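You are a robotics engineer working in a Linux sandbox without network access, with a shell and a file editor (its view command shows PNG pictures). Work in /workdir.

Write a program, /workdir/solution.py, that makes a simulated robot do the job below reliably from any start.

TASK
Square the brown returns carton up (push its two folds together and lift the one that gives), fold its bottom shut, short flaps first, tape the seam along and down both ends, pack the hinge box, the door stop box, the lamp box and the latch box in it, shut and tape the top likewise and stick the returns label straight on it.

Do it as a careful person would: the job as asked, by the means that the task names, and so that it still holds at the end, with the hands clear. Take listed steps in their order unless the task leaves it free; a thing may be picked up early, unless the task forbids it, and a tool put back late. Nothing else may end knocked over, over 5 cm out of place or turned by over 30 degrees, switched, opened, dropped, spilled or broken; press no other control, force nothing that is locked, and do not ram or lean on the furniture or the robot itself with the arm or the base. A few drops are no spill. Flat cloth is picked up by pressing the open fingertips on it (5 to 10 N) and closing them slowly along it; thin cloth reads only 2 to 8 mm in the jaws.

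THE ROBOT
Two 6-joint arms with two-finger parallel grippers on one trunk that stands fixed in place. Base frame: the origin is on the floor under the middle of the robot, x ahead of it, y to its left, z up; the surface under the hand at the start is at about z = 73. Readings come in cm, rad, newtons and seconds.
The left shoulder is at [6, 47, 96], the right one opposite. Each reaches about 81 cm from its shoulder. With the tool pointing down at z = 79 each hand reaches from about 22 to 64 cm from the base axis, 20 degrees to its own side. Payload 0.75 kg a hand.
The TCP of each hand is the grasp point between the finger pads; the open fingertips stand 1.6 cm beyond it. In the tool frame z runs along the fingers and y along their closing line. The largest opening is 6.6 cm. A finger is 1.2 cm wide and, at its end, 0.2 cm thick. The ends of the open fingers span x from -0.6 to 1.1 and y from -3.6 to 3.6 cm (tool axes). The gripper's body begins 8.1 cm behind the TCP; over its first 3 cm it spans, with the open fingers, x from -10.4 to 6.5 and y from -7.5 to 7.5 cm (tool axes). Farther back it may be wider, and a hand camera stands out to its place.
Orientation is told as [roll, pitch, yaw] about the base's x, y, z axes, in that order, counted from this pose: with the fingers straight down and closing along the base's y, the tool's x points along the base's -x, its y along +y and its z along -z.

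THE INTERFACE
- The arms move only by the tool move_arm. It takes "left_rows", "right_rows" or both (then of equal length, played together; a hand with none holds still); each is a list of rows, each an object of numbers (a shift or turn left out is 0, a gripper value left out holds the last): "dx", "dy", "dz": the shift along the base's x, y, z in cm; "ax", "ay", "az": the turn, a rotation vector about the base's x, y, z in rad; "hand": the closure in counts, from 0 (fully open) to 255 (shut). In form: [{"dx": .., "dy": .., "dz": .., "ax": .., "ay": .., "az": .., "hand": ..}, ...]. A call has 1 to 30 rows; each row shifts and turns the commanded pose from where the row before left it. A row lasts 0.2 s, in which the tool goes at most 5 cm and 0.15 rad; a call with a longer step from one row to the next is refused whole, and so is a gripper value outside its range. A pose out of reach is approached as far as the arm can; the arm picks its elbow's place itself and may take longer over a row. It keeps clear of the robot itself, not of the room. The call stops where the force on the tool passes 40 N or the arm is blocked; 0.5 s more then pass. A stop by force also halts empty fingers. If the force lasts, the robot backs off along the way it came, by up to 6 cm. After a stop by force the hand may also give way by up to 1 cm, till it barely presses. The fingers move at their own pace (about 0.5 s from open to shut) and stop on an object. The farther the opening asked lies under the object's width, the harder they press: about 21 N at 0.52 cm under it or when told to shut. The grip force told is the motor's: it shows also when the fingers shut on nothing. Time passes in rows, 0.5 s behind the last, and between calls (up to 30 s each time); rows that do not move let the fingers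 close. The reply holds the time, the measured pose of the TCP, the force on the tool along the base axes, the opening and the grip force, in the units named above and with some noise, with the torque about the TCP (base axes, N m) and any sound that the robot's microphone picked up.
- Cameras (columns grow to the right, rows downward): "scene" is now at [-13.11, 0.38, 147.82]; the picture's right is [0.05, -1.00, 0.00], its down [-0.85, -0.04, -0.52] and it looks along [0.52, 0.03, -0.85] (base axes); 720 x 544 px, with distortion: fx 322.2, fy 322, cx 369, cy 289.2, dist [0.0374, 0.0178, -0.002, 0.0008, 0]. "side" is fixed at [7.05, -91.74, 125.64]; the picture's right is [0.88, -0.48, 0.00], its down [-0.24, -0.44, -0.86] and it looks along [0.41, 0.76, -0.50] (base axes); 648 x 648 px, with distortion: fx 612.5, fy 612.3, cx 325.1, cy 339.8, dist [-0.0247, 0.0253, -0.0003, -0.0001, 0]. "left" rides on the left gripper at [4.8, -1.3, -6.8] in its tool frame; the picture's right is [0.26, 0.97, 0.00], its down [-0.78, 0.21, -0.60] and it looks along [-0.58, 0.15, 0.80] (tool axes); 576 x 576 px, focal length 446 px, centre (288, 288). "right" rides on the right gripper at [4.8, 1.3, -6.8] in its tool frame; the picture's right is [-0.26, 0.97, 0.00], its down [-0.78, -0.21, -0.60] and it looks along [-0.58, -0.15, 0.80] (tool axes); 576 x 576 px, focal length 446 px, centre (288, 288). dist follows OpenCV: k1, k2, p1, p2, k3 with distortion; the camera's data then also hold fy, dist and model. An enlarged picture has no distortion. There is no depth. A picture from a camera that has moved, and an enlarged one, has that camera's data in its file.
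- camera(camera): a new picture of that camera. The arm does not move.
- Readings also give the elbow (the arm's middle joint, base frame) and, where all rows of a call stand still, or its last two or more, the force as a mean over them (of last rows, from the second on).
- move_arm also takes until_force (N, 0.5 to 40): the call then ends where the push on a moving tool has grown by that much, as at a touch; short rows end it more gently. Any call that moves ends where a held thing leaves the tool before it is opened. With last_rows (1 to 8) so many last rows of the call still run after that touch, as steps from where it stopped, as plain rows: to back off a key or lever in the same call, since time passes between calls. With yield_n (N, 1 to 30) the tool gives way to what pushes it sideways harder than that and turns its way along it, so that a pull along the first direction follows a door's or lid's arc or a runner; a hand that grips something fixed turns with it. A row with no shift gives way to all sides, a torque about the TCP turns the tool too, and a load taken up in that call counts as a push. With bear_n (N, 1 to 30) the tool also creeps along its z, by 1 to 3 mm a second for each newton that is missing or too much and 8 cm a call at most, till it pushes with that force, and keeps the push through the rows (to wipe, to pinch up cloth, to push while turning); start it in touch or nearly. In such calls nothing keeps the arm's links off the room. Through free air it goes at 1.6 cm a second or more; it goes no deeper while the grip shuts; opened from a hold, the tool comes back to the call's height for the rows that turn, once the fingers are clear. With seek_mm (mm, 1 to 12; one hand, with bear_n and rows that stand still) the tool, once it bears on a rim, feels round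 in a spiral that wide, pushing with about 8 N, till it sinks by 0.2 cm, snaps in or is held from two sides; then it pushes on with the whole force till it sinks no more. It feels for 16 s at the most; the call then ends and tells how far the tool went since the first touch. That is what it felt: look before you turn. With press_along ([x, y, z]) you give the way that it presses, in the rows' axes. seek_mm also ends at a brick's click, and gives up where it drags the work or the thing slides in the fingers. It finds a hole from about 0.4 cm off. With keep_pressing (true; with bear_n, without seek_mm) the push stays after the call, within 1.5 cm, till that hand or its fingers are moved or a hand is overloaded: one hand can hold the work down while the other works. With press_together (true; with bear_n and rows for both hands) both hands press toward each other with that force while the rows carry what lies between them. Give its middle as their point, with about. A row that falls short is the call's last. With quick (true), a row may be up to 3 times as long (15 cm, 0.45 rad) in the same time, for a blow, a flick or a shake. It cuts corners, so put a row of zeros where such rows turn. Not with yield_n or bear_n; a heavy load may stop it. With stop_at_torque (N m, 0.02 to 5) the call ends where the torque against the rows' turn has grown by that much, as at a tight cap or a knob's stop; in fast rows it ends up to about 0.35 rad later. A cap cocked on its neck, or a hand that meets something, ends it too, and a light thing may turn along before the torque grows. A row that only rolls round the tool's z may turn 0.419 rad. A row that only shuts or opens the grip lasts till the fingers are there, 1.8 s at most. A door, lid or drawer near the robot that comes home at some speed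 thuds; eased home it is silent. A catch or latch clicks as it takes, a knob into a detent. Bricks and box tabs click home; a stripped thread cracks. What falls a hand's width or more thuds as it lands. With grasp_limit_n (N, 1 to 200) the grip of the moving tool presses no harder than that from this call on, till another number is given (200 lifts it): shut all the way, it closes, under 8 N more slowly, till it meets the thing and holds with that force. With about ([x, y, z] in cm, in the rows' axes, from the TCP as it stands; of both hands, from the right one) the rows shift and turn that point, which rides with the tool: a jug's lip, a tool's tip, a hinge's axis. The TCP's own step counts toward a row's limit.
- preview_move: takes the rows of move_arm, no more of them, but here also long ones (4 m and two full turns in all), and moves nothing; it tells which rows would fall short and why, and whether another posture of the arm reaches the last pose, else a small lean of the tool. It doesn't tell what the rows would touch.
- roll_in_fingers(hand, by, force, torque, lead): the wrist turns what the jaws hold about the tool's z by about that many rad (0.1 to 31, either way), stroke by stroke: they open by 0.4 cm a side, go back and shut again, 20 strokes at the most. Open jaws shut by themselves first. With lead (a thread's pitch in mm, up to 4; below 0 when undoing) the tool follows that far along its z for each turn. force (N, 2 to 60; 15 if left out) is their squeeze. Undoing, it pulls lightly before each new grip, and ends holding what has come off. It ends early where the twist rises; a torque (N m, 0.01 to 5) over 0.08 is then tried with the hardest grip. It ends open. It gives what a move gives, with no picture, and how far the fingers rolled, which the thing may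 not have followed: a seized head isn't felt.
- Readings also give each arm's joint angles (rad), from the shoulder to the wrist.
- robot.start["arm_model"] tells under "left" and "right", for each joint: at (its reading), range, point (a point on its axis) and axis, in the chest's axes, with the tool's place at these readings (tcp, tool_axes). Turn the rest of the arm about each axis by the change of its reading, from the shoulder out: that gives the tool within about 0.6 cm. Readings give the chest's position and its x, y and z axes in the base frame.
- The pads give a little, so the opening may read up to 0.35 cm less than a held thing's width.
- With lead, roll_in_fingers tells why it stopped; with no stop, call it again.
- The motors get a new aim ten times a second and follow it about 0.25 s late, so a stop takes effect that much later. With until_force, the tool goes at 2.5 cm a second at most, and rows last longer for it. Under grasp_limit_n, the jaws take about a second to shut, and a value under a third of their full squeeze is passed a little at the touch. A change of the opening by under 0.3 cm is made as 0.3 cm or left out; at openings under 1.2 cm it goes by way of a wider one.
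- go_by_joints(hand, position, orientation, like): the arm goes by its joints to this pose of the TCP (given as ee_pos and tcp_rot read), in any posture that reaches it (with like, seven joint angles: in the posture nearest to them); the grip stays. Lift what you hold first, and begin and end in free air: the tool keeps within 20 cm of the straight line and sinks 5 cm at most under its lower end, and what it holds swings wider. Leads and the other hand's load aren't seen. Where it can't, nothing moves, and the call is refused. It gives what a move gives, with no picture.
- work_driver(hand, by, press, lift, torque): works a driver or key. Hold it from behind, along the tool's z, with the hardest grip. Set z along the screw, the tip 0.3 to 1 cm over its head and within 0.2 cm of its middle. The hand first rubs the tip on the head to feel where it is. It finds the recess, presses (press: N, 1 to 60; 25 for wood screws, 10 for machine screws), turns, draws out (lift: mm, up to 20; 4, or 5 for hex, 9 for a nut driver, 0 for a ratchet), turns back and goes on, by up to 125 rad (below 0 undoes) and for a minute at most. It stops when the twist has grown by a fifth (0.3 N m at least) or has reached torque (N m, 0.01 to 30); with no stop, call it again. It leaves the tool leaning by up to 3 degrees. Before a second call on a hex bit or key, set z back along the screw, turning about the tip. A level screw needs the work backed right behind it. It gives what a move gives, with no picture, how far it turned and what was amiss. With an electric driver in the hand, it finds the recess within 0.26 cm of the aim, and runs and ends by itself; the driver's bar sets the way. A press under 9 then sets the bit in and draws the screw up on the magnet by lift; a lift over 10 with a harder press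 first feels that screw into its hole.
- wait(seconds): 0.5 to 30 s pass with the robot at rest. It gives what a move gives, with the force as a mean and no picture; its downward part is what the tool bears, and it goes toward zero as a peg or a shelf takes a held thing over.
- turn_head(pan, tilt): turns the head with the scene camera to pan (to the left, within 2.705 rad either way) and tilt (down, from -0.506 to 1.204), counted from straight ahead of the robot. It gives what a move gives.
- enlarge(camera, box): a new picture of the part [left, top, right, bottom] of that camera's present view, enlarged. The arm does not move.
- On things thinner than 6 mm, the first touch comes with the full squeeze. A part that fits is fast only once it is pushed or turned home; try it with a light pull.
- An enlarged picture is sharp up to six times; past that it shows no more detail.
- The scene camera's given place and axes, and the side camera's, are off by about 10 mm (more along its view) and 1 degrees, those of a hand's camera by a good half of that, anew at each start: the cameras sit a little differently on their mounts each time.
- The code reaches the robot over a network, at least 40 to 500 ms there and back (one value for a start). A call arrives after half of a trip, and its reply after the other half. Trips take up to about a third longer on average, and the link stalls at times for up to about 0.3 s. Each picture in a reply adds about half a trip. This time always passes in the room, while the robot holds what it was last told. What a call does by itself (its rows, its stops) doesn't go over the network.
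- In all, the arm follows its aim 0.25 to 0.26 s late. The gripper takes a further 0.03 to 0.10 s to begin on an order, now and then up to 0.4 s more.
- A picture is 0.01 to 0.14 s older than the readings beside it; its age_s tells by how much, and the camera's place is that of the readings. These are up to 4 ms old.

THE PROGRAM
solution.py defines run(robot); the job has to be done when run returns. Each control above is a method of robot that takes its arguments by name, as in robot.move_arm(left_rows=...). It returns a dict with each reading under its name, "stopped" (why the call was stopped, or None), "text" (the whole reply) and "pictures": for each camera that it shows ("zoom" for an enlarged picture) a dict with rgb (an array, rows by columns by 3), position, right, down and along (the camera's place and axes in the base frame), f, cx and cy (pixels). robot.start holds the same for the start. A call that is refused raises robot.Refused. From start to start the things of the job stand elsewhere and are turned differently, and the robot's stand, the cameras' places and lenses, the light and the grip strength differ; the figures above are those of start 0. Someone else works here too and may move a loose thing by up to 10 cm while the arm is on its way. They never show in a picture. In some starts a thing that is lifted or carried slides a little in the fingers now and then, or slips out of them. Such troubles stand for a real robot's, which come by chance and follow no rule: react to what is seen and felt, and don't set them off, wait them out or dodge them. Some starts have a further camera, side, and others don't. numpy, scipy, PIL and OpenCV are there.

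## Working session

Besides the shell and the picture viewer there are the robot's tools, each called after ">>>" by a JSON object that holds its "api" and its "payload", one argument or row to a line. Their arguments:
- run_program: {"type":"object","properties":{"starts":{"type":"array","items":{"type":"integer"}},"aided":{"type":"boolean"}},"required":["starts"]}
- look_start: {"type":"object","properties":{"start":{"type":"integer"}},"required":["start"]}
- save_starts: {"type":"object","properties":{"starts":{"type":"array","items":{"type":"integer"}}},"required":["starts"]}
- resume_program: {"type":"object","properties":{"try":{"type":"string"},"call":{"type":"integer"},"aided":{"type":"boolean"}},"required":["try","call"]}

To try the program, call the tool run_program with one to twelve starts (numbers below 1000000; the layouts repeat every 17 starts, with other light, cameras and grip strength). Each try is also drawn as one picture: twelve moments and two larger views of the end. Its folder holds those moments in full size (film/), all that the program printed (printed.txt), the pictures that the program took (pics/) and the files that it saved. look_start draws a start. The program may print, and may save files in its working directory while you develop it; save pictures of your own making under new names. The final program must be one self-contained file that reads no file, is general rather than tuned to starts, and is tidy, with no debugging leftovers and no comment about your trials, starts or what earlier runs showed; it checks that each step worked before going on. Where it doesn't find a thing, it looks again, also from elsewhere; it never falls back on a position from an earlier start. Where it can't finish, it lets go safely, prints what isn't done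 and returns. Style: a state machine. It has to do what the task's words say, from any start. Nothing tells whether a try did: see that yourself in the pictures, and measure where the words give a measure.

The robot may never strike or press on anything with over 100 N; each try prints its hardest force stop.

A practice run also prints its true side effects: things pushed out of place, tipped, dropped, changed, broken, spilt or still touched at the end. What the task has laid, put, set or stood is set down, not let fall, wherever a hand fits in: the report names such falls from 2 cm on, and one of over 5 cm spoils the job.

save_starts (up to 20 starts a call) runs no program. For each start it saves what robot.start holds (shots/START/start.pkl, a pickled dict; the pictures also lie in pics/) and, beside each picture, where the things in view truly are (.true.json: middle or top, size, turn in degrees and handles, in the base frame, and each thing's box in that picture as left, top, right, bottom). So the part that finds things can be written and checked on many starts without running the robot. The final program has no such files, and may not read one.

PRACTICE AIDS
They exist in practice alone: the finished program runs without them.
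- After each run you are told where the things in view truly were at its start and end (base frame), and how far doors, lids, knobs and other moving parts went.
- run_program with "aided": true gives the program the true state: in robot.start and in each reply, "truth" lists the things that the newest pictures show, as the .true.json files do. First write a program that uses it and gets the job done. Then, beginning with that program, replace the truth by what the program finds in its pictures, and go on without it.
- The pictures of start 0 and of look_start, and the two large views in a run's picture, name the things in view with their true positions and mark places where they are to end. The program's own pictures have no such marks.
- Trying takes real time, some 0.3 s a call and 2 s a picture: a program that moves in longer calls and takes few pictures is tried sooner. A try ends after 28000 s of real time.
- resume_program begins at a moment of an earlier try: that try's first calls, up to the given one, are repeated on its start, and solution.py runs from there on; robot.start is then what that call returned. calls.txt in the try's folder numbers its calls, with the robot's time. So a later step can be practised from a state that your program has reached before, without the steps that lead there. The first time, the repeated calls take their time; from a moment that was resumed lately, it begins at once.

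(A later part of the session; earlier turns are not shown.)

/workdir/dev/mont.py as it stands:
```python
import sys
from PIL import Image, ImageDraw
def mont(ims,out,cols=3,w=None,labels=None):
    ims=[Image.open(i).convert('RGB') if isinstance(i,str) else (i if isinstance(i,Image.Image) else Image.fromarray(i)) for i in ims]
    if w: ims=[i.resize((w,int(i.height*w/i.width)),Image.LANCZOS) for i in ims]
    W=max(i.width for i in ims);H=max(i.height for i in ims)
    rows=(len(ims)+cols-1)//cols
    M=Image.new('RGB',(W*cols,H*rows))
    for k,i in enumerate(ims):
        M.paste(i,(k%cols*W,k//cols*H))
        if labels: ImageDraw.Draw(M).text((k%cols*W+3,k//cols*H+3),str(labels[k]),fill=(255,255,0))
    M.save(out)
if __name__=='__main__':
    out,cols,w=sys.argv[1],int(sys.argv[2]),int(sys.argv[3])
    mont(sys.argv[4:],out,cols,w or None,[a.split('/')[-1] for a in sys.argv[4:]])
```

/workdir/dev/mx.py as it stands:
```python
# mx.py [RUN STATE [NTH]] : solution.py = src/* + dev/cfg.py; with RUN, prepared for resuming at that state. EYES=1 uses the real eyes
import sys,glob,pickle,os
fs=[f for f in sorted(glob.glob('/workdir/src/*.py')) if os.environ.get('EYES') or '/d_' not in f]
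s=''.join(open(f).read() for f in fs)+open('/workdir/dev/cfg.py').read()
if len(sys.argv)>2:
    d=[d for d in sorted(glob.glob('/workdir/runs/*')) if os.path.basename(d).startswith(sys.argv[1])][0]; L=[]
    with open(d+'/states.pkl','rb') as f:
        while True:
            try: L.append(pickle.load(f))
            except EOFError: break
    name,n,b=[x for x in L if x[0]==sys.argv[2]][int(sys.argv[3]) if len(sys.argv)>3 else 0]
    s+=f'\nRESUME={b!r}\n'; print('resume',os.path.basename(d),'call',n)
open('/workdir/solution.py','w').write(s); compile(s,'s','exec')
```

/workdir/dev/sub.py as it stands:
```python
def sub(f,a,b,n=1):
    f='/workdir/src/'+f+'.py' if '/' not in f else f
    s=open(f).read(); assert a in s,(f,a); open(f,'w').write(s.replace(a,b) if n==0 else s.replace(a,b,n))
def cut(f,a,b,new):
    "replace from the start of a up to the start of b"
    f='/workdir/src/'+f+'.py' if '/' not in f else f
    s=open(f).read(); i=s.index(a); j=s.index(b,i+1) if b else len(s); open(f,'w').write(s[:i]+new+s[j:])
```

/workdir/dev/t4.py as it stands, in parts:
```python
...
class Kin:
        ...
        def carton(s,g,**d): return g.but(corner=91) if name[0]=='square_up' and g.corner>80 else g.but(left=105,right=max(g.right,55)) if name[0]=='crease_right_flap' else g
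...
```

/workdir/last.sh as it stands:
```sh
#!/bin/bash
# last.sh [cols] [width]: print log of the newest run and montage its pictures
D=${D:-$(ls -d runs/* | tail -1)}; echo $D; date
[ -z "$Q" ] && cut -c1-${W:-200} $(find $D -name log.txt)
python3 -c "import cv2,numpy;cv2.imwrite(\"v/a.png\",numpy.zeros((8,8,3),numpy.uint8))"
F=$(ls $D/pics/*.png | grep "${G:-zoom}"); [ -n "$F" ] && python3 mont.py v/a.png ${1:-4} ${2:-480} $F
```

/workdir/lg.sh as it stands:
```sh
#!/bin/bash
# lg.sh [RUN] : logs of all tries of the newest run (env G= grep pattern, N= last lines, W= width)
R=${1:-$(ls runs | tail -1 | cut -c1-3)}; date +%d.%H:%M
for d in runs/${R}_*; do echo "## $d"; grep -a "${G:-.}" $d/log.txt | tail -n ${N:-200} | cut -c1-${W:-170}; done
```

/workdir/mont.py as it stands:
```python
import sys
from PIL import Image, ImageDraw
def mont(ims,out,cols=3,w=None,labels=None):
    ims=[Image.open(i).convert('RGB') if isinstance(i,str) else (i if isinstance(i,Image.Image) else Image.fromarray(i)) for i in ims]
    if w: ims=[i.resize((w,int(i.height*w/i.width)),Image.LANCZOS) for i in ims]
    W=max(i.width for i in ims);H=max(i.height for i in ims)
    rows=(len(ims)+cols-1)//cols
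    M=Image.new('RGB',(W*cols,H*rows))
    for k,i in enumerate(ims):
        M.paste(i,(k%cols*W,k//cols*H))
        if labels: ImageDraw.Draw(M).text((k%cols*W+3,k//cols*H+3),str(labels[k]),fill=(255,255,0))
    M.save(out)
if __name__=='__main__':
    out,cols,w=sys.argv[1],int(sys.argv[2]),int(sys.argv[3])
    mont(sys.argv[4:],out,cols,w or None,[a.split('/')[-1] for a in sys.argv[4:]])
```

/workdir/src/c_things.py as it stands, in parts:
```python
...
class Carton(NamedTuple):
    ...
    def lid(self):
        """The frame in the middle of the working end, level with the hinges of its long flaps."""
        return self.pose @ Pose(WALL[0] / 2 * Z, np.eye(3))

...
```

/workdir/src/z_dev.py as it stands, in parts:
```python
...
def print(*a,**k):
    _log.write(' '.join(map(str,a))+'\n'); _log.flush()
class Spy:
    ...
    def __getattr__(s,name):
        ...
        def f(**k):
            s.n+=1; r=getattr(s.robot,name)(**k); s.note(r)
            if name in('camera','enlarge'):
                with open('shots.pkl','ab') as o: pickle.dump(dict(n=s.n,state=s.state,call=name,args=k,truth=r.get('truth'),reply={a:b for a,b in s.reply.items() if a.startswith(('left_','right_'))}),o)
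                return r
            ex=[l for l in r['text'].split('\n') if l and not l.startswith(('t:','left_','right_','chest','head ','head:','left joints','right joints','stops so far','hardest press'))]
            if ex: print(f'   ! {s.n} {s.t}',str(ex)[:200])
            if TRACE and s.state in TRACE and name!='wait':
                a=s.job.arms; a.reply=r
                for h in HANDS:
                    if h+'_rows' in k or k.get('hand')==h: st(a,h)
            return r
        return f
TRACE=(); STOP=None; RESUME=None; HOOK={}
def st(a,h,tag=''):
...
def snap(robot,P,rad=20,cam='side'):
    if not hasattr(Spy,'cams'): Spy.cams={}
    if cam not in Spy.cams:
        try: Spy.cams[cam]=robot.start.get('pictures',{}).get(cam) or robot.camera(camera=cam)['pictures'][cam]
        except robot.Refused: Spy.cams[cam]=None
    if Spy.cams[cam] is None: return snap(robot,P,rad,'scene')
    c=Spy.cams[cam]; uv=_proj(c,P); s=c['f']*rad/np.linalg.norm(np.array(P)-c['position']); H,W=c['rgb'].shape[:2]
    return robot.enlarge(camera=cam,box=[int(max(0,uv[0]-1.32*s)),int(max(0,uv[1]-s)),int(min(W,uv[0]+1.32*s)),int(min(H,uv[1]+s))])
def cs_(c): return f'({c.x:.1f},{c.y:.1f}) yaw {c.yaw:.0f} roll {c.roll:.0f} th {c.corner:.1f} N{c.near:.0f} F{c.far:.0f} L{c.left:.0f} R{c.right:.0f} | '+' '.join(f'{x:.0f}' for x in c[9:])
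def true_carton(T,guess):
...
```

>>> {"api": "run_program", "payload": {
  "starts": [13,7,8,14],
  "aided": true
}}

```text
start 13: the program ran to its end; ended at 257 s after 173 calls; force stops 0; side effects: returns carton left is still touched; picture: runs/071_start13/film.png
truly, at the start (base frame, cm): brown returns carton middle [50.0, -15.8, 73.2], turned -107.0 degrees; hinge box middle [43.9, 16.2, 74.9], turned 90.0 degrees; brown returns carton inside top [45.7, -14.5, 81.8], turned -107.0 degrees; door stop box middle [43.8, 26.4, 75.4], turned 90.0 degrees; lamp box middle [36.1, 16.2, 76.3], turned 90.0 degrees; latch box middle [35.8, 26.4, 75.1], turned 90.0 degrees; returns label middle [57.8, 10.4, 80.5], turned -75.0 degrees; spares tray middle [39.9, 21.4, 73.6], turned 90.0 degrees; brown returns carton left bottom flap middle [42.4, -9.8, 73.9], turned to 0.0 degrees (shut 90.0, open 0.0); brown returns carton front bottom flap middle [41.0, -13.1, 73.2], turned to 0.0 degrees (shut 90.0, open 0.0); label feeder middle [60.3, 11.1, 76.7], turned -75.0 degrees; brown returns carton left wall middle [51.0, -12.4, 73.9], turned to 2.0 degrees (shut 90.0, open 0.0); brown returns carton back bottom flap middle [36.0, -29.3, 74.2], turned to 0.0 degrees (shut 90.0, open 0.0); brown returns carton right bottom flap middle [35.4, -32.8, 73.5], turned to -0.0 degrees (shut 90.0, open 0.0); brown returns carton back wall middle [45.0, -32.0, 74.2], turned to 178.0 degrees (shut 90.0, open 0.0); brown returns carton left top flap middle [59.6, -15.1, 73.9], turned to 0.0 degrees (shut 90.0, open 0.0)
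truly, at the end (base frame, cm): brown returns carton middle [33.2, -32.4, 86.6], turned -48.0 degrees; hinge box middle [43.9, 16.2, 74.9], turned 90.0 degrees; brown returns carton inside top [39.7, -26.6, 91.1], turned -48.0 degrees; door stop box middle [43.8, 26.4, 75.4], turned 90.0 degrees; lamp box middle [36.1, 16.2, 76.3], turned 90.0 degrees; latch box middle [35.8, 26.4, 75.1], turned 90.0 degrees; returns label middle [57.8, 10.4, 80.5], turned -75.0 degrees; brown returns carton left bottom flap middle [31.9, -17.9, 95.6], turned to 1.9 degrees (shut 90.0, open 0.0); brown returns carton left wall middle [31.8, -17.8, 86.6], turned to 87.6 degrees (shut 90.0, open 0.0); brown returns carton back bottom flap middle [47.0, -21.0, 96.0], turned to -7.2 degrees (shut 90.0, open 0.0); brown returns carton right bottom flap middle [45.7, -33.2, 93.6], turned to 58.0 degrees (shut 90.0, open 0.0); brown returns carton front bottom flap middle [33.3, -32.4, 96.0], turned to 0.3 degrees (shut 90.0, open 0.0); brown returns carton left top flap middle [31.8, -17.7, 77.7], turned to -1.3 degrees (shut 90.0, open 0.0); brown returns carton back wall middle [46.6, -21.4, 86.6], turned to 92.4 degrees (shut 90.0, open 0.0); brown returns carton front top flap middle [33.2, -32.4, 77.3], turned to 0.2 degrees (shut 90.0, open 0.0); brown returns carton right wall middle [48.1, -36.0, 86.6], turned to 87.6 degrees (shut 90.0, open 0.0)
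truly, parts that move: brown returns carton left bottom flap turns from 90 (shut) to 0 (open) degrees: 0 at the start, 0 to 10.6 on the way, 1.9 at the end; brown returns carton front bottom flap turns from 90 (shut) to 0 (open) degrees: 0 at the start, 0 to 0.3 on the way, 0.3 at the end; brown returns carton left wall turns from 90 (shut) to 0 (open) degrees: 2 at the start, 2 to 135 on the way, 87.6 at the end; brown returns carton back bottom flap turns from 90 (shut) to 0 (open) degrees: 0 at the start, -28.7 to 0 on the way, -7.2 at the end; brown returns carton right bottom flap turns from 90 (shut) to 0 (open) degrees: -0 at the start, -0 to 100.2 on the way, 58 at the end; brown returns carton back wall turns from 90 (shut) to 0 (open) degrees: 178 at the start, 45 to 178 on the way, 92.4 at the end; brown returns carton left top flap turns from 90 (shut) to 0 (open) degrees: 0 at the start, -1.9 to 0 on the way, -1.3 at the end; brown returns carton front top flap turns from 90 (shut) to 0 (open) degrees: 0 at the start, -0.3 to 2.4 on the way, 0.2 at the end

start 7: the program ran to its end; ended at 156 s after 91 calls; force stops 0; side effects: returns carton back bottom is still touched; picture: runs/071_start7/film.png
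truly, at the start (base frame, cm): brown returns carton middle [45.1, -24.9, 73.2], turned -78.0 degrees; hinge box middle [42.0, 8.3, 74.9], turned 96.0 degrees; brown returns carton inside top [40.7, -25.8, 81.8], turned -78.0 degrees; door stop box middle [40.9, 18.4, 75.4], turned 96.0 degrees; lamp box middle [34.2, 7.4, 76.3], turned 96.0 degrees; latch box middle [32.9, 17.5, 75.1], turned 96.0 degrees; returns label middle [51.8, 9.9, 80.5], turned -83.0 degrees; spares tray middle [37.4, 13.0, 73.6], turned 96.0 degrees; label feeder middle [54.4, 10.2, 76.7], turned -83.0 degrees; brown returns carton front bottom flap middle [35.9, -26.8, 73.2], turned to 0.0 degrees (shut 90.0, open 0.0); brown returns carton left bottom flap middle [35.6, -23.3, 73.9], turned to 0.0 degrees (shut 90.0, open 0.0); brown returns carton back bottom flap middle [39.4, -43.5, 74.2], turned to 0.0 degrees (shut 90.0, open 0.0); brown returns carton left wall middle [44.4, -21.5, 73.9], turned to 2.0 degrees (shut 90.0, open 0.0); brown returns carton back wall middle [48.6, -41.5, 74.2], turned to 178.0 degrees (shut 90.0, open 0.0); brown returns carton right bottom flap middle [40.5, -46.8, 73.5], turned to -0.0 degrees (shut 90.0, open 0.0); brown returns carton left top flap middle [53.2, -19.6, 73.9], turned to 0.0 degrees (shut 90.0, open 0.0)
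truly, at the end (base frame, cm): brown returns carton middle [30.3, -23.0, 86.6], turned -57.0 degrees; hinge box middle [42.0, 8.3, 74.9], turned 96.0 degrees; brown returns carton inside top [37.5, -18.2, 91.1], turned -57.0 degrees; door stop box middle [40.9, 18.4, 75.4], turned 96.0 degrees; lamp box middle [34.2, 7.4, 76.3], turned 96.0 degrees; latch box middle [32.9, 17.5, 75.1], turned 96.0 degrees; returns label middle [51.8, 9.9, 80.5], turned -83.0 degrees; brown returns carton back bottom flap middle [46.6, -17.2, 96.0], turned to 0.3 degrees (shut 90.0, open 0.0); brown returns carton left wall middle [31.8, -9.9, 86.6], turned to 75.7 degrees (shut 90.0, open 0.0); brown returns carton left bottom flap middle [31.8, -9.9, 95.6], turned to 0.0 degrees (shut 90.0, open 0.0); brown returns carton back wall middle [46.7, -17.2, 86.6], turned to 104.3 degrees (shut 90.0, open 0.0); brown returns carton right bottom flap middle [45.2, -30.3, 95.6], turned to 0.0 degrees (shut 90.0, open 0.0); brown returns carton left top flap middle [31.8, -9.8, 77.7], turned to -1.4 degrees (shut 90.0, open 0.0); brown returns carton right wall middle [45.2, -30.3, 86.6], turned to 75.7 degrees (shut 90.0, open 0.0); brown returns carton front bottom flap middle [30.3, -23.0, 96.0], turned to 0.0 degrees (shut 90.0, open 0.0); brown returns carton back top flap middle [46.6, -17.2, 77.3], turned to 0.3 degrees (shut 90.0, open 0.0)
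truly, parts that move: brown returns carton front bottom flap turns from 90 (shut) to 0 (open) degrees: 0 at the start, 0 to 0 on the way, 0 at the end; brown returns carton left bottom flap turns from 90 (shut) to 0 (open) degrees: 0 at the start, 0 to 0 on the way, 0 at the end; brown returns carton back bottom flap turns from 90 (shut) to 0 (open) degrees: 0 at the start, -11.4 to 0.9 on the way, 0.3 at the end; brown returns carton left wall turns from 90 (shut) to 0 (open) degrees: 2 at the start, 2 to 126.8 on the way, 75.7 at the end; brown returns carton back wall turns from 90 (shut) to 0 (open) degrees: 178 at the start, 53.2 to 178 on the way, 104.3 at the end; brown returns carton right bottom flap turns from 90 (shut) to 0 (open) degrees: -0 at the start, -0 to -0 on the way, 0 at the end; brown returns carton left top flap turns from 90 (shut) to 0 (open) degrees: 0 at the start, -1.4 to 0 on the way, -1.4 at the end; brown returns carton front top flap turns from 90 (shut) to 0 (open) degrees: 0 at the start, 0 to 1.7 on the way, 1.2 at the end

start 8: the program ran to its end; ended at 126 s after 88 calls; force stops 0; side effects: none; picture: runs/071_start8/film.png
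truly, at the start (base frame, cm): brown returns carton middle [37.8, -5.2, 73.2], turned -84.0 degrees; hinge box middle [37.2, 20.4, 74.9], turned 79.0 degrees; brown returns carton inside top [33.4, -5.7, 81.8], turned -84.0 degrees; door stop box middle [39.1, 30.5, 75.4], turned 79.0 degrees; lamp box middle [29.5, 21.9, 76.3], turned 79.0 degrees; latch box middle [31.3, 32.0, 75.1], turned 79.0 degrees; returns label middle [55.6, 23.1, 80.5], turned -115.0 degrees; brown returns carton left wall middle [37.4, -1.7, 73.9], turned to 2.0 degrees (shut 90.0, open 0.0); brown returns carton left bottom flap middle [28.5, -2.7, 73.9], turned to 0.0 degrees (shut 90.0, open 0.0); brown returns carton front bottom flap middle [28.5, -6.2, 73.2], turned to 0.0 degrees (shut 90.0, open 0.0); brown returns carton left top flap middle [46.4, -0.7, 73.9], turned to 0.0 degrees (shut 90.0, open 0.0); spares tray middle [34.3, 26.3, 73.6], turned 79.0 degrees; brown returns carton front top flap middle [47.1, -4.2, 73.2], turned to 0.0 degrees (shut 90.0, open 0.0); brown returns carton back wall middle [39.6, -22.1, 74.2], turned to 178.0 degrees (shut 90.0, open 0.0); brown returns carton back bottom flap middle [30.3, -23.1, 74.2], turned to 0.0 degrees (shut 90.0, open 0.0); brown returns carton back top flap middle [49.0, -21.1, 74.2], turned to 0.0 degrees (shut 90.0, open 0.0)
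truly, at the end (base frame, cm): brown returns carton middle [31.2, -23.6, 86.6], turned -55.0 degrees; hinge box middle [37.2, 20.4, 74.9], turned 79.0 degrees; brown returns carton inside top [38.3, -18.6, 91.1], turned -55.0 degrees; door stop box middle [39.1, 30.5, 75.4], turned 79.0 degrees; lamp box middle [29.5, 21.9, 76.3], turned 79.0 degrees; latch box middle [31.3, 32.0, 75.1], turned 79.0 degrees; returns label middle [55.6, 23.1, 80.5], turned -115.0 degrees; brown returns carton front bottom flap middle [31.2, -23.6, 96.0], turned to 0.0 degrees (shut 90.0, open 0.0); brown returns carton right bottom flap middle [45.8, -29.4, 95.6], turned to 0.4 degrees (shut 90.0, open 0.0); blue tape gun middle [42.7, -42.4, 75.9], turned 20.0 degrees; brown returns carton right wall middle [45.9, -29.4, 86.6], turned to 82.9 degrees (shut 90.0, open 0.0); spares tray middle [34.3, 26.3, 73.6], turned 79.0 degrees; brown returns carton right top flap middle [45.8, -29.4, 77.7], turned to 1.1 degrees (shut 90.0, open 0.0); brown returns carton front top flap middle [31.2, -23.6, 77.3], turned to 0.2 degrees (shut 90.0, open 0.0); brown returns carton back bottom flap middle [47.0, -15.0, 96.0], turned to -8.1 degrees (shut 90.0, open 0.0); brown returns carton left bottom flap middle [31.9, -9.5, 95.6], turned to 0.3 degrees (shut 90.0, open 0.0)
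truly, parts that move: brown returns carton left wall turns from 90 (shut) to 0 (open) degrees: 2 at the start, 2 to 126.2 on the way, 82.9 at the end; brown returns carton left bottom flap turns from 90 (shut) to 0 (open) degrees: 0 at the start, 0 to 0.3 on the way, 0.3 at the end; brown returns carton front bottom flap turns from 90 (shut) to 0 (open) degrees: 0 at the start, 0 to 0 on the way, 0 at the end; brown returns carton left top flap turns from 90 (shut) to 0 (open) degrees: 0 at the start, -2 to 0.1 on the way, -1.3 at the end; brown returns carton front top flap turns from 90 (shut) to 0 (open) degrees: 0 at the start, 0 to 2.5 on the way, 0.2 at the end; brown returns carton back wall turns from 90 (shut) to 0 (open) degrees: 178 at the start, 53.8 to 178 on the way, 97.1 at the end; brown returns carton back bottom flap turns from 90 (shut) to 0 (open) degrees: 0 at the start, -24.9 to 0 on the way, -8.1 at the end; brown returns carton back top flap turns from 90 (shut) to 0 (open) degrees: 0 at the start, -1.6 to 0.2 on the way, 0.2 at the end

start 14: the program ran to its end; ended at 162 s after 123 calls; force stops 0; side effects: returns carton left bottom is still touched; picture: runs/071_start14/film.png
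truly, at the start (base frame, cm): brown returns carton middle [42.0, -11.8, 73.2], turned -90.0 degrees; hinge box middle [32.9, 24.1, 74.9], turned -95.0 degrees; brown returns carton inside top [37.5, -11.8, 81.8], turned -90.0 degrees; door stop box middle [31.9, 13.9, 75.4], turned -95.0 degrees; lamp box middle [40.7, 23.3, 76.3], turned -95.0 degrees; latch box middle [39.9, 13.1, 75.1], turned -95.0 degrees; returns label middle [51.9, 15.7, 80.5], turned -90.0 degrees; brown returns carton left bottom flap middle [33.0, -8.3, 73.9], turned to 0.0 degrees (shut 90.0, open 0.0); brown returns carton front bottom flap middle [32.6, -11.8, 73.2], turned to 0.0 degrees (shut 90.0, open 0.0); brown returns carton left wall middle [42.0, -8.3, 73.9], turned to 2.0 degrees (shut 90.0, open 0.0); brown returns carton back bottom flap middle [32.6, -28.8, 74.2], turned to 0.0 degrees (shut 90.0, open 0.0); brown returns carton back wall middle [42.0, -28.8, 74.2], turned to 178.0 degrees (shut 90.0, open 0.0); brown returns carton left top flap middle [51.0, -8.3, 73.9], turned to 0.0 degrees (shut 90.0, open 0.0); brown returns carton front top flap middle [51.4, -11.8, 73.2], turned to 0.0 degrees (shut 90.0, open 0.0); brown returns carton right bottom flap middle [33.0, -32.3, 73.5], turned to -0.0 degrees (shut 90.0, open 0.0); spares tray middle [36.4, 18.5, 73.6], turned -95.0 degrees
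truly, at the end (base frame, cm): brown returns carton middle [32.9, -32.9, 86.6], turned -47.0 degrees; hinge box middle [32.9, 24.1, 74.9], turned -95.0 degrees; brown returns carton inside top [39.2, -27.0, 91.1], turned -47.0 degrees; door stop box middle [31.9, 13.9, 75.4], turned -95.0 degrees; lamp box middle [40.7, 23.3, 76.3], turned -95.0 degrees; latch box middle [39.9, 13.1, 75.1], turned -95.0 degrees; returns label middle [51.9, 15.7, 80.5], turned -90.0 degrees; brown returns carton left bottom flap middle [31.3, -18.4, 95.6], turned to 1.5 degrees (shut 90.0, open 0.0); brown returns carton left wall middle [31.2, -18.3, 86.6], turned to 87.5 degrees (shut 90.0, open 0.0); brown returns carton back bottom flap middle [46.6, -21.1, 96.0], turned to -9.1 degrees (shut 90.0, open 0.0); brown returns carton right bottom flap middle [45.4, -33.3, 93.5], turned to 60.1 degrees (shut 90.0, open 0.0); brown returns carton left top flap middle [31.1, -18.3, 77.7], turned to -1.0 degrees (shut 90.0, open 0.0); brown returns carton front bottom flap middle [32.9, -32.9, 96.0], turned to 0.0 degrees (shut 90.0, open 0.0); brown returns carton back wall middle [46.1, -21.6, 86.6], turned to 92.5 degrees (shut 90.0, open 0.0); brown returns carton right wall middle [47.8, -36.2, 86.6], turned to 87.5 degrees (shut 90.0, open 0.0); brown returns carton front top flap middle [32.9, -32.9, 77.3], turned to -0.4 degrees (shut 90.0, open 0.0)
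truly, parts that move: brown returns carton left bottom flap turns from 90 (shut) to 0 (open) degrees: 0 at the start, -0.1 to 4.3 on the way, 1.5 at the end; brown returns carton front bottom flap turns from 90 (shut) to 0 (open) degrees: 0 at the start, 0 to 0 on the way, 0 at the end; brown returns carton left wall turns from 90 (shut) to 0 (open) degrees: 2 at the start, 2 to 133.3 on the way, 87.5 at the end; brown returns carton back bottom flap turns from 90 (shut) to 0 (open) degrees: 0 at the start, -28.2 to 0.6 on the way, -9.1 at the end; brown returns carton back wall turns from 90 (shut) to 0 (open) degrees: 178 at the start, 46.7 to 178 on the way, 92.5 at the end; brown returns carton left top flap turns from 90 (shut) to 0 (open) degrees: 0 at the start, -1.3 to 0 on the way, -1 at the end; brown returns carton front top flap turns from 90 (shut) to 0 (open) degrees: 0 at the start, -0.7 to 1.8 on the way, -0.4 at the end; brown returns carton right bottom flap turns from 90 (shut) to 0 (open) degrees: -0 at the start, -0 to 103.8 on the way, 60.1 at the end
```

```bash
cd /workdir; N=28 W=150 ./lg.sh
```

```text
30.03:05
## runs/071_start13
    carton n=116 (40.3,-24.1) yaw -51 roll 0 th 88.8 N0 F-8 L0 R0 | 1 0 -1 1 up 0.1
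== take_far_flap n=116 t=175.2
    carton n=120 (40.3,-24.1) yaw -51 roll 0 th 88.8 N0 F-8 L0 R0 | 1 0 -1 1 up 0.1
== pinch_far_flap n=121 t=182.9
== square_up n=122 t=184.0
    carton n=131 (40.6,-24.1) yaw -57 roll 1 th 109.1 N0 F-4 L0 R0 | 1 1 -1 1 up 0.1
    carton n=138 (40.7,-24.2) yaw -52 roll 0 th 94.9 N0 F-7 L0 R0 | 1 1 -1 0 up 0.1
== fold_short_flaps n=138 t=212.3
    carton n=139 (40.7,-24.2) yaw -52 roll 0 th 94.9 N0 F-7 L0 R0 | 1 1 -1 0 up 0.1
== take_far_flap n=139 t=212.3
    carton n=143 (40.7,-24.2) yaw -52 roll 0 th 94.9 N0 F-7 L0 R0 | 1 1 -1 0 up 0.1
== pinch_far_flap n=144 t=220.0
== square_up n=145 t=221.2
    carton n=151 (38.5,-22.0) yaw -57 roll 0 th 94.1 N0 F-7 L0 R0 | 0 1 -1 0 up 0.1
== fold_short_flaps n=151 t=228.7
    carton n=152 (38.5,-22.0) yaw -57 roll 0 th 94.1 N0 F-7 L0 R0 | 0 1 -1 0 up 0.1
    carton n=159 (38.5,-22.1) yaw -57 roll 0 th 94.1 N0 F-7 L0 R0 | 0 1 -1 0 up 0.1
== crease_right_flap n=170 t=256.2
    carton n=172 (39.9,-26.9) yaw -48 roll 0 th 87.6 N0 F-7 L2 R58 | 0 1 -1 0 up 0.1
FAILED Traceback (most recent call last):
  File "solution.py", line 1655, in run
    state=job.step(state) if RECOVER else state()
                                          ~~~~~^^
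  File "solution.py", line 1054, in crease_right_flap
    raise Trouble("the short flaps have not folded")
<run_path>.Trouble: the short flaps have not folded
   n=173 t=256.2 l p[ 28.3 -18.1  91.5] err[-0.3 -0.2  0.3] P[-0.8  1.1 -7.9] F[-1.4  2.8  2.2] w6.59
   n=173 t=256.2 r p[ 42.6 -28.5 105.8] err[-0.1 -0.2 -0. ] P[0. 0. 0.] F[-2.7 -0.5 -3.7] w6.59
## runs/071_start14
    carton n=56 (38.3,-21.2) yaw -58 roll 1 th 24.9 N0 F-11 L0 R-0 | 1 -1 0 0 up 0.1
    carton n=58 (38.5,-21.0) yaw -58 roll 0 th 24.6 N0 F-11 L0 R-0 | 1 -1 0 0 up 0.1
== pinch_far_flap n=59 t=76.0
== square_up n=60 t=77.0
    carton n=69 (38.6,-21.7) yaw -58 roll 0 th 85.2 N0 F-4 L0 R-0 | 1 0 -1 0 up 0.1
    carton n=78 (40.5,-24.0) yaw -58 roll 1 th 107.7 N0 F-4 L0 R-0 | 1 0 -1 0 up 0.1
    carton n=85 (40.4,-24.1) yaw -52 roll 0 th 91.2 N0 F-7 L0 R-0 | 1 0 -1 1 up 0.1
== fold_short_flaps n=85 t=120.8
    carton n=86 (40.4,-24.1) yaw -52 roll 0 th 91.2 N0 F-7 L0 R-0 | 1 0 -1 1 up 0.1
== take_far_flap n=86 t=120.8
    carton n=90 (40.4,-24.1) yaw -52 roll -0 th 91.2 N0 F-7 L0 R-0 | 1 0 -1 1 up 0.1
== pinch_far_flap n=92 t=128.2
== square_up n=93 t=129.1
    carton n=99 (38.6,-22.2) yaw -58 roll 0 th 90.2 N0 F-7 L0 R-0 | 1 0 -1 1 up 0.1
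== fold_short_flaps n=99 t=135.7
    carton n=100 (38.6,-22.2) yaw -58 roll 0 th 90.2 N0 F-7 L0 R-0 | 1 0 -1 1 up 0.1
    carton n=107 (38.6,-22.2) yaw -58 roll -0 th 90.2 N0 F-7 L0 R-0 | 1 0 -1 1 up 0.1
== crease_right_flap n=120 t=162.1
    carton n=122 (39.5,-27.2) yaw -47 roll -0 th 87.5 N0 F-9 L2 R60 | -0 0 -1 1 up 0.1
FAILED Traceback (most recent call last):
  File "solution.py", line 1655, in run
    state=job.step(state) if RECOVER else state()
                                          ~~~~~^^
  File "solution.py", line 1054, in crease_right_flap
    raise Trouble("the short flaps have not folded")
<run_path>.Trouble: the short flaps have not folded
   n=123 t=162.1 l p[ 27.8 -18.5  91.7] err[0.2 0.2 0.2] P[-0.7  1.2 -7.9] F[-1.8  4.1  2.5] w6.58
   n=123 t=162.1 r p[ 43.3 -28.8 105.7] err[-0.6  0.   0.1] P[0. 0. 0.] F[-1.7  0.5 -3.9] w6.59
## runs/071_start7
    carton n=15 (46.8,-33.2) yaw -78 roll 90 th 2.0 N0 F0 L0 R-0 | 0 0 0 0 up 0.1
== drag_flat n=21 t=27.3
    carton n=22 (42.1,-30.3) yaw -84 roll 90 th 2.0 N0 F0 L0 R-0 | 0 0 0 0 up 0.0
    carton n=25 (42.2,-30.4) yaw -84 roll 90 th 2.0 N0 F0 L0 R-0 | 0 0 0 0 up 0.1
== drag_flat n=31 t=42.5
    carton n=32 (39.3,-31.2) yaw -88 roll 90 th 2.0 N0 F0 L0 R-0 | 0 0 0 0 up 0.0
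== open_up n=32 t=42.5
    carton n=39 (39.4,-31.2) yaw -88 roll 90 th 2.0 N0 F0 L0 R-0 | 0 0 0 0 up 0.0
    carton n=60 (40.1,-30.0) yaw -85 roll 90 th 15.0 N0 F0 L0 R-0 | 0 0 0 0 up 0.0
== push_out n=60 t=92.8
    carton n=66 (44.5,-29.3) yaw -84 roll 90 th 13.5 N0 F0 L0 R-0 | 0 0 0 0 up -0.0
== push_out n=66 t=104.8
== stand_up n=66 t=104.8
    carton n=70 (44.5,-29.3) yaw -84 roll 90 th 13.5 N0 F0 L0 R-0 | 0 0 0 0 up 0.0
    carton n=76 (39.2,-21.5) yaw -56 roll -6 th 22.3 N0 F0 L0 R0 | 1 -1 0 0 up 0.1
    carton n=78 (38.7,-22.0) yaw -56 roll -3 th 22.7 N0 F0 L0 R0 | 1 -1 0 0 up 0.1
== pinch_far_flap n=79 t=132.2
== square_up n=80 t=133.6
    carton n=89 (38.5,-20.1) yaw -57 roll -0 th 75.7 N0 F0 L0 R0 | 1 0 -1 0 up 0.1
FAILED     ~~~~~~~~~~~^^^^^^^^^^^^^^^^^^^^^^^^^^^^^^^^^^^^^^^^^^^^^^^^^^^^^^^^^^^^^^^^^^^^^^^^^^^^^
  File "solution.py", line 761, in travel
    self.arms.travel(hand, poses, self.others(*without) + self.carton.blocks(), gently)
    ~~~~~~~~~~~~~~~~^^^^^^^^^^^^^^^^^^^^^^^^^^^^^^^^^^^^^^^^^^^^^^^^^^^^^^^^^^^^^^^^^^^
  File "solution.py", line 531, in travel
    raise Trouble(f"the {hand} arm has no posture for {poses[0].p.round()}")
<run_path>.Trouble: the left arm has no posture for [26. -3. 90.]
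   n=91 t=155.1 l p[24.8 -5.5 90.2] err[ 0.1 -0.  -0. ] P[0. 0. 0.] F[ 0.8 -5.5 -3. ] w0.0
   n=91 t=155.1 r p[ 47.5 -18.9  98.8] err[ 0.1 -0.1 -0.1] P[0. 0. 0.] F[-6.6 -3.9  0. ] w0.25
## runs/071_start8
== survey n=0 t=0.0
    carton n=4 (38.7,-13.7) yaw -84 roll 90 th 2.0 N0 F0 L0 R0 | 0 0 0 0 up 0.0
== drag_flat n=11 t=4.9
    carton n=12 (38.7,-13.7) yaw -84 roll 90 th 2.0 N0 F0 L0 R0 | 0 0 0 0 up 0.0
    carton n=18 (38.7,-13.6) yaw -84 roll 90 th 2.0 N0 F0 L0 R0 | 0 0 0 0 up 0.1
== drag_flat n=27 t=28.0
    carton n=28 (45.0,-7.5) yaw -90 roll 90 th 2.0 N0 F0 L0 R0 | 0 0 0 0 up 0.0
== open_up n=28 t=28.0
    carton n=35 (44.8,-7.8) yaw -88 roll 90 th 2.0 N0 F0 L0 R-0 | 0 0 0 0 up 0.0
    carton n=57 (45.0,-7.5) yaw -90 roll 90 th 15.0 N0 F0 L0 R0 | 0 0 0 0 up 0.0
== push_out n=57 t=71.8
== stand_up n=57 t=71.8
    carton n=61 (44.7,-7.0) yaw -90 roll 90 th 15.3 N0 F0 L0 R0 | 0 0 0 0 up -0.0
    carton n=67 (37.5,-17.1) yaw -59 roll 0 th 24.8 N0 F-12 L0 R0 | 0 -1 0 1 up 0.7
    carton n=69 (37.5,-16.8) yaw -59 roll 0 th 24.4 N0 F-12 L0 R0 | 0 -1 0 1 up 0.1
== pinch_far_flap n=70 t=97.6
== square_up n=71 t=98.8
    carton n=80 (38.9,-19.6) yaw -58 roll 1 th 92.5 N0 F-5 L0 R0 | 0 0 -1 1 up 0.1
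    carton n=87 (38.9,-19.5) yaw -55 roll 0 th 82.9 N0 F-8 L0 R0 | 0 0 -1 1 up 0.1
FAILED Traceback (most recent call last):
  File "solution.py", line 1655, in run
    state=job.step(state) if RECOVER else state()
                                          ~~~~~^^
  File "solution.py", line 1004, in square_up
    raise Trouble("the carton is not square")
<run_path>.Trouble: the carton is not square
   n=88 t=125.3 l p[ 26.8  50.1 101. ] err[ 0.2 -0.1  0. ] P[0. 0. 0.] F[ 2.7 -0.9  1.3] w0.0
   n=88 t=125.3 r p[ 27.1 -53.9 101. ] err[-0.1 -0.1  0. ] P[0. 0. 0.] F[ 3.6 -2.   2.8] w3.05
```

```bash
cd /workdir; cat > rs.sh <<'E'
#!/bin/bash
# rs.sh RUN STATE [NTH] : build for resuming
python3 dev/mx.py "$@"
E
chmod +x rs.sh; python3 - <<'E'
exec(open('/workdir/dev/sub.py').read())
sub('z_dev',"            if TRACE and s.state in TRACE and name!='wait':","""            if FILM and s.state in FILM and name=='move_arm':
                j=s.job; j.arms.reply=r; snap(s,j.carton.lid.p,FILM[s.state],CAM); c,up=true_carton(s.last,j.carton); print('      ~',cs_(c),f'up {up:.1f}')
            if TRACE and s.state in TRACE and name!='wait':""")
sub('z_dev',"TRACE=(); STOP=None","FILM={}; CAM='side'; TRACE=(); STOP=None")
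E
cat > dev/cfg.py <<'E'
TRACE=('fold_short_flaps',); FILM={'fold_short_flaps':20}; CAM='scene'
STOP=lambda n,j:n=='crease_right_flap'
E
python3 dev/mx.py 071_start14 fold_short_flaps 1
```

```text
resume 071_start14 call 99
```

>>> {"api": "resume_program", "payload": {
  "try": "071_start14",
  "call": 99,
  "aided": true
}}

```text
start 14: the program ran to its end; ended at 165 s after 39 calls; force stops 0; side effects: returns carton left bottom is still touched; picture: runs/072_start14/film.png
truly, at the start (base frame, cm): brown returns carton middle [42.0, -11.8, 73.2], turned -90.0 degrees; hinge box middle [32.9, 24.1, 74.9], turned -95.0 degrees; brown returns carton inside top [37.5, -11.8, 81.8], turned -90.0 degrees; door stop box middle [31.9, 13.9, 75.4], turned -95.0 degrees; lamp box middle [40.7, 23.3, 76.3], turned -95.0 degrees; latch box middle [39.9, 13.1, 75.1], turned -95.0 degrees; returns label middle [51.9, 15.7, 80.5], turned -90.0 degrees; brown returns carton left bottom flap middle [33.0, -8.3, 73.9], turned to 0.0 degrees (shut 90.0, open 0.0); brown returns carton front bottom flap middle [32.6, -11.8, 73.2], turned to 0.0 degrees (shut 90.0, open 0.0); brown returns carton left wall middle [42.0, -8.3, 73.9], turned to 2.0 degrees (shut 90.0, open 0.0); brown returns carton back bottom flap middle [32.6, -28.8, 74.2], turned to 0.0 degrees (shut 90.0, open 0.0); brown returns carton back wall middle [42.0, -28.8, 74.2], turned to 178.0 degrees (shut 90.0, open 0.0); brown returns carton left top flap middle [51.0, -8.3, 73.9], turned to 0.0 degrees (shut 90.0, open 0.0); brown returns carton front top flap middle [51.4, -11.8, 73.2], turned to 0.0 degrees (shut 90.0, open 0.0); brown returns carton right bottom flap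 middle [33.0, -32.3, 73.5], turned to -0.0 degrees (shut 90.0, open 0.0); spares tray middle [36.4, 18.5, 73.6], turned -95.0 degrees
truly, at the end (base frame, cm): brown returns carton middle [33.0, -32.7, 86.6], turned -47.0 degrees; hinge box middle [32.9, 24.1, 74.9], turned -95.0 degrees; brown returns carton inside top [39.4, -26.8, 91.1], turned -47.0 degrees; door stop box middle [31.9, 13.9, 75.4], turned -95.0 degrees; lamp box middle [40.7, 23.3, 76.3], turned -95.0 degrees; latch box middle [39.9, 13.1, 75.1], turned -95.0 degrees; returns label middle [51.9, 15.7, 80.5], turned -90.0 degrees; brown returns carton left bottom flap middle [31.5, -18.4, 95.6], turned to 1.4 degrees (shut 90.0, open 0.0); brown returns carton left wall middle [31.4, -18.3, 86.6], turned to 86.4 degrees (shut 90.0, open 0.0); brown returns carton back bottom flap middle [46.9, -21.2, 96.0], turned to -9.3 degrees (shut 90.0, open 0.0); brown returns carton right bottom flap middle [45.6, -33.2, 93.4], turned to 60.5 degrees (shut 90.0, open 0.0); brown returns carton left top flap middle [31.4, -18.2, 77.7], turned to -1.0 degrees (shut 90.0, open 0.0); brown returns carton front bottom flap middle [33.0, -32.7, 96.0], turned to 0.0 degrees (shut 90.0, open 0.0); brown returns carton back wall middle [46.4, -21.7, 86.6], turned to 93.6 degrees (shut 90.0, open 0.0); brown returns carton front top flap middle [33.0, -32.8, 77.3], turned to -0.3 degrees (shut 90.0, open 0.0); brown returns carton right wall middle [48.0, -36.1, 86.6], turned to 86.4 degrees (shut 90.0, open 0.0)
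truly, parts that move: brown returns carton left bottom flap turns from 90 (shut) to 0 (open) degrees: 0 at the start, -0.1 to 4.7 on the way, 1.4 at the end; brown returns carton front bottom flap turns from 90 (shut) to 0 (open) degrees: 0 at the start, 0 to 0 on the way, 0 at the end; brown returns carton left wall turns from 90 (shut) to 0 (open) degrees: 2 at the start, 2 to 133.3 on the way, 86.4 at the end; brown returns carton back bottom flap turns from 90 (shut) to 0 (open) degrees: 0 at the start, -28.2 to 0.6 on the way, -9.3 at the end; brown returns carton back wall turns from 90 (shut) to 0 (open) degrees: 178 at the start, 46.7 to 178 on the way, 93.6 at the end; brown returns carton left top flap turns from 90 (shut) to 0 (open) degrees: 0 at the start, -1.3 to 0 on the way, -1 at the end; brown returns carton front top flap turns from 90 (shut) to 0 (open) degrees: 0 at the start, -0.4 to 1.8 on the way, -0.3 at the end; brown returns carton right bottom flap turns from 90 (shut) to 0 (open) degrees: -0 at the start, -0 to 103.1 on the way, 60.5 at the end
```

```bash
cd /workdir; W=140 ./last.sh 4 450 | tail -32
```

```text
   n=109 t=145.3 r p[ 44.1 -31.2 104.4] err[ 0.2 -0.  -0. ] P[0. 0. 0.] F[-8.1 -0.6 -2.6] w6.59
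    carton n=110 (38.6,-22.2) yaw -58 roll -0 th 90.2 N0 F-7 L0 R-0 | 1 0 -1 1 up 0.1
      ~ (38.6,-22.2) yaw -58 roll -0 th 90.2 N0 F-7 L0 R-0 | 1 0 -1 1 up 0.1
   n=112 t=146.7 l p[ 24.4 -12.7  97. ] err[ 0.2 -0.   0.2] P[0. 0. 0.] F[-2.9  7.1  1. ] w6.58
   n=112 t=146.7 r p[ 44.2 -31.1 101.1] err[ 0.1 -0.2  0.1] P[0. 0. 0.] F[ 0.9 -0.3  3.3] w6.59
      ~ (38.7,-22.1) yaw -58 roll 0 th 90.1 N0 F-7 L0 R1 | 1 0 -1 1 up 0.1
   n=114 t=147.8 r p[ 44.1 -31.  100.2] err[ 0.1 -0.2  0.2] P[-0. -0. -9.] F[ 1.5  0.7 14.3] w6.58
      ~ (38.7,-22.1) yaw -58 roll 0 th 90.1 N0 F-7 L0 R1 | 1 0 -1 1 up 0.1
   n=116 t=148.7 r p[ 44.1 -31.  100.2] err[ 0.1 -0.2  0. ] P[-0. -0. -9.] F[ 1.  -1.2 14.8] w6.58
      ~ (39.7,-25.1) yaw -56 roll 0 th 87.8 N0 F-9 L-0 R97 | 0 1 -1 1 up 0.1
   n=118 t=153.2 r p[ 39.5 -24.1  90.5] err[0.3 0.  0.5] P[-0. -0. -9.] F[ 1.5 -0.4  8.5] w6.59
      ~ (39.7,-25.1) yaw -56 roll 0 th 87.8 N0 F-9 L-0 R100 | 0 1 -1 1 up 0.1
   n=120 t=154.1 r p[ 39.5 -24.1  90.3] err[0.3 0.  0.7] P[-0. -0. -9.] F[-5.3 -1.6  8.8] w6.59
      ~ (39.8,-25.0) yaw -56 roll 0 th 87.8 N0 F-9 L-0 R102 | -0 2 -1 1 up 0.1
   n=122 t=155.0 r p[ 39.5 -24.1  90.2] err[0.2 0.  0.7] P[-0. -0. -9.] F[-8.2 -1.4  7.5] w6.59
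      ~ (39.8,-25.0) yaw -56 roll 0 th 87.8 N0 F-9 L-0 R102 | -0 2 -1 1 up 0.1
   n=124 t=156.3 l p[ 26.6 -15.3  96.2] err[-0.3 -0.2  0.3] P[ 2.  -3.3 -1.8] F[-2.3  8.6  1.2] w6.58
      ~ (39.8,-25.0) yaw -56 roll 0 th 87.7 N0 F-9 L0 R102 | -0 2 -1 1 up 0.1
   n=126 t=157.5 l p[ 27.6 -16.4  94.4] err[-0.3 -0.6  1.1] P[ 1.9 -3.  -4.2] F[-3.6  9.9  1.5] w6.58
      ~ (39.9,-25.2) yaw -56 roll -0 th 87.7 N0 F-9 L5 R102 | -0 2 -1 1 up 0.2
   n=128 t=158.4 l p[ 27.6 -17.1  95.5] err[-0.3  0.1 -0. ] P[ 1.9 -3.  -4.2] F[-3.  13.2  0. ] w6.58
      ~ (39.4,-26.6) yaw -49 roll -0 th 87.7 N0 F-9 L3 R103 | 1 2 -1 1 up 0.2
   n=130 t=159.5 l p[ 27.6 -18.1  93.1] err[0.3 0.2 0.7] P[ 0.9 -1.5 -6.5] F[-3.5  9.9  2.7] w6.58
      ~ (39.4,-26.6) yaw -49 roll -0 th 87.7 N0 F-9 L3 R103 | 1 2 -1 1 up 0.2
   n=132 t=160.4 l p[ 27.4 -18.3  93.2] err[0.5 0.3 0.6] P[ 0.9 -1.5 -6.5] F[-3.8  9.  -0.2] w6.58
      ~ (39.4,-27.0) yaw -47 roll -0 th 87.7 N0 F-9 L1 R103 | 1 2 -1 1 up 0.1
   n=134 t=161.4 l p[ 27.6 -18.4  91.6] err[0.5 0.1 0.2] P[-0.7  1.2 -7.9] F[-2.1  6.8  3.1] w6.58
      ~ (39.4,-27.0) yaw -47 roll 0 th 87.7 N0 F-9 L1 R103 | 1 2 -1 1 up 0.1
   n=136 t=162.4 l p[ 27.6 -18.4  91.5] err[0.5 0.2 0.3] P[-0.7  1.2 -7.9] F[-3.3  7.4  1.7] w6.58
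      ~ (39.7,-27.2) yaw -47 roll 0 th 86.4 N0 F-9 L1 R60 | -0 0 -1 1 up 0.1
   n=138 t=165.2 r p[ 43.3 -28.7 105.7] err[-0.6 -0.   0.1] P[0. 0. 0.] F[-0.7 -0.1 -3.6] w6.59
== crease_right_flap n=138 t=165.2
```

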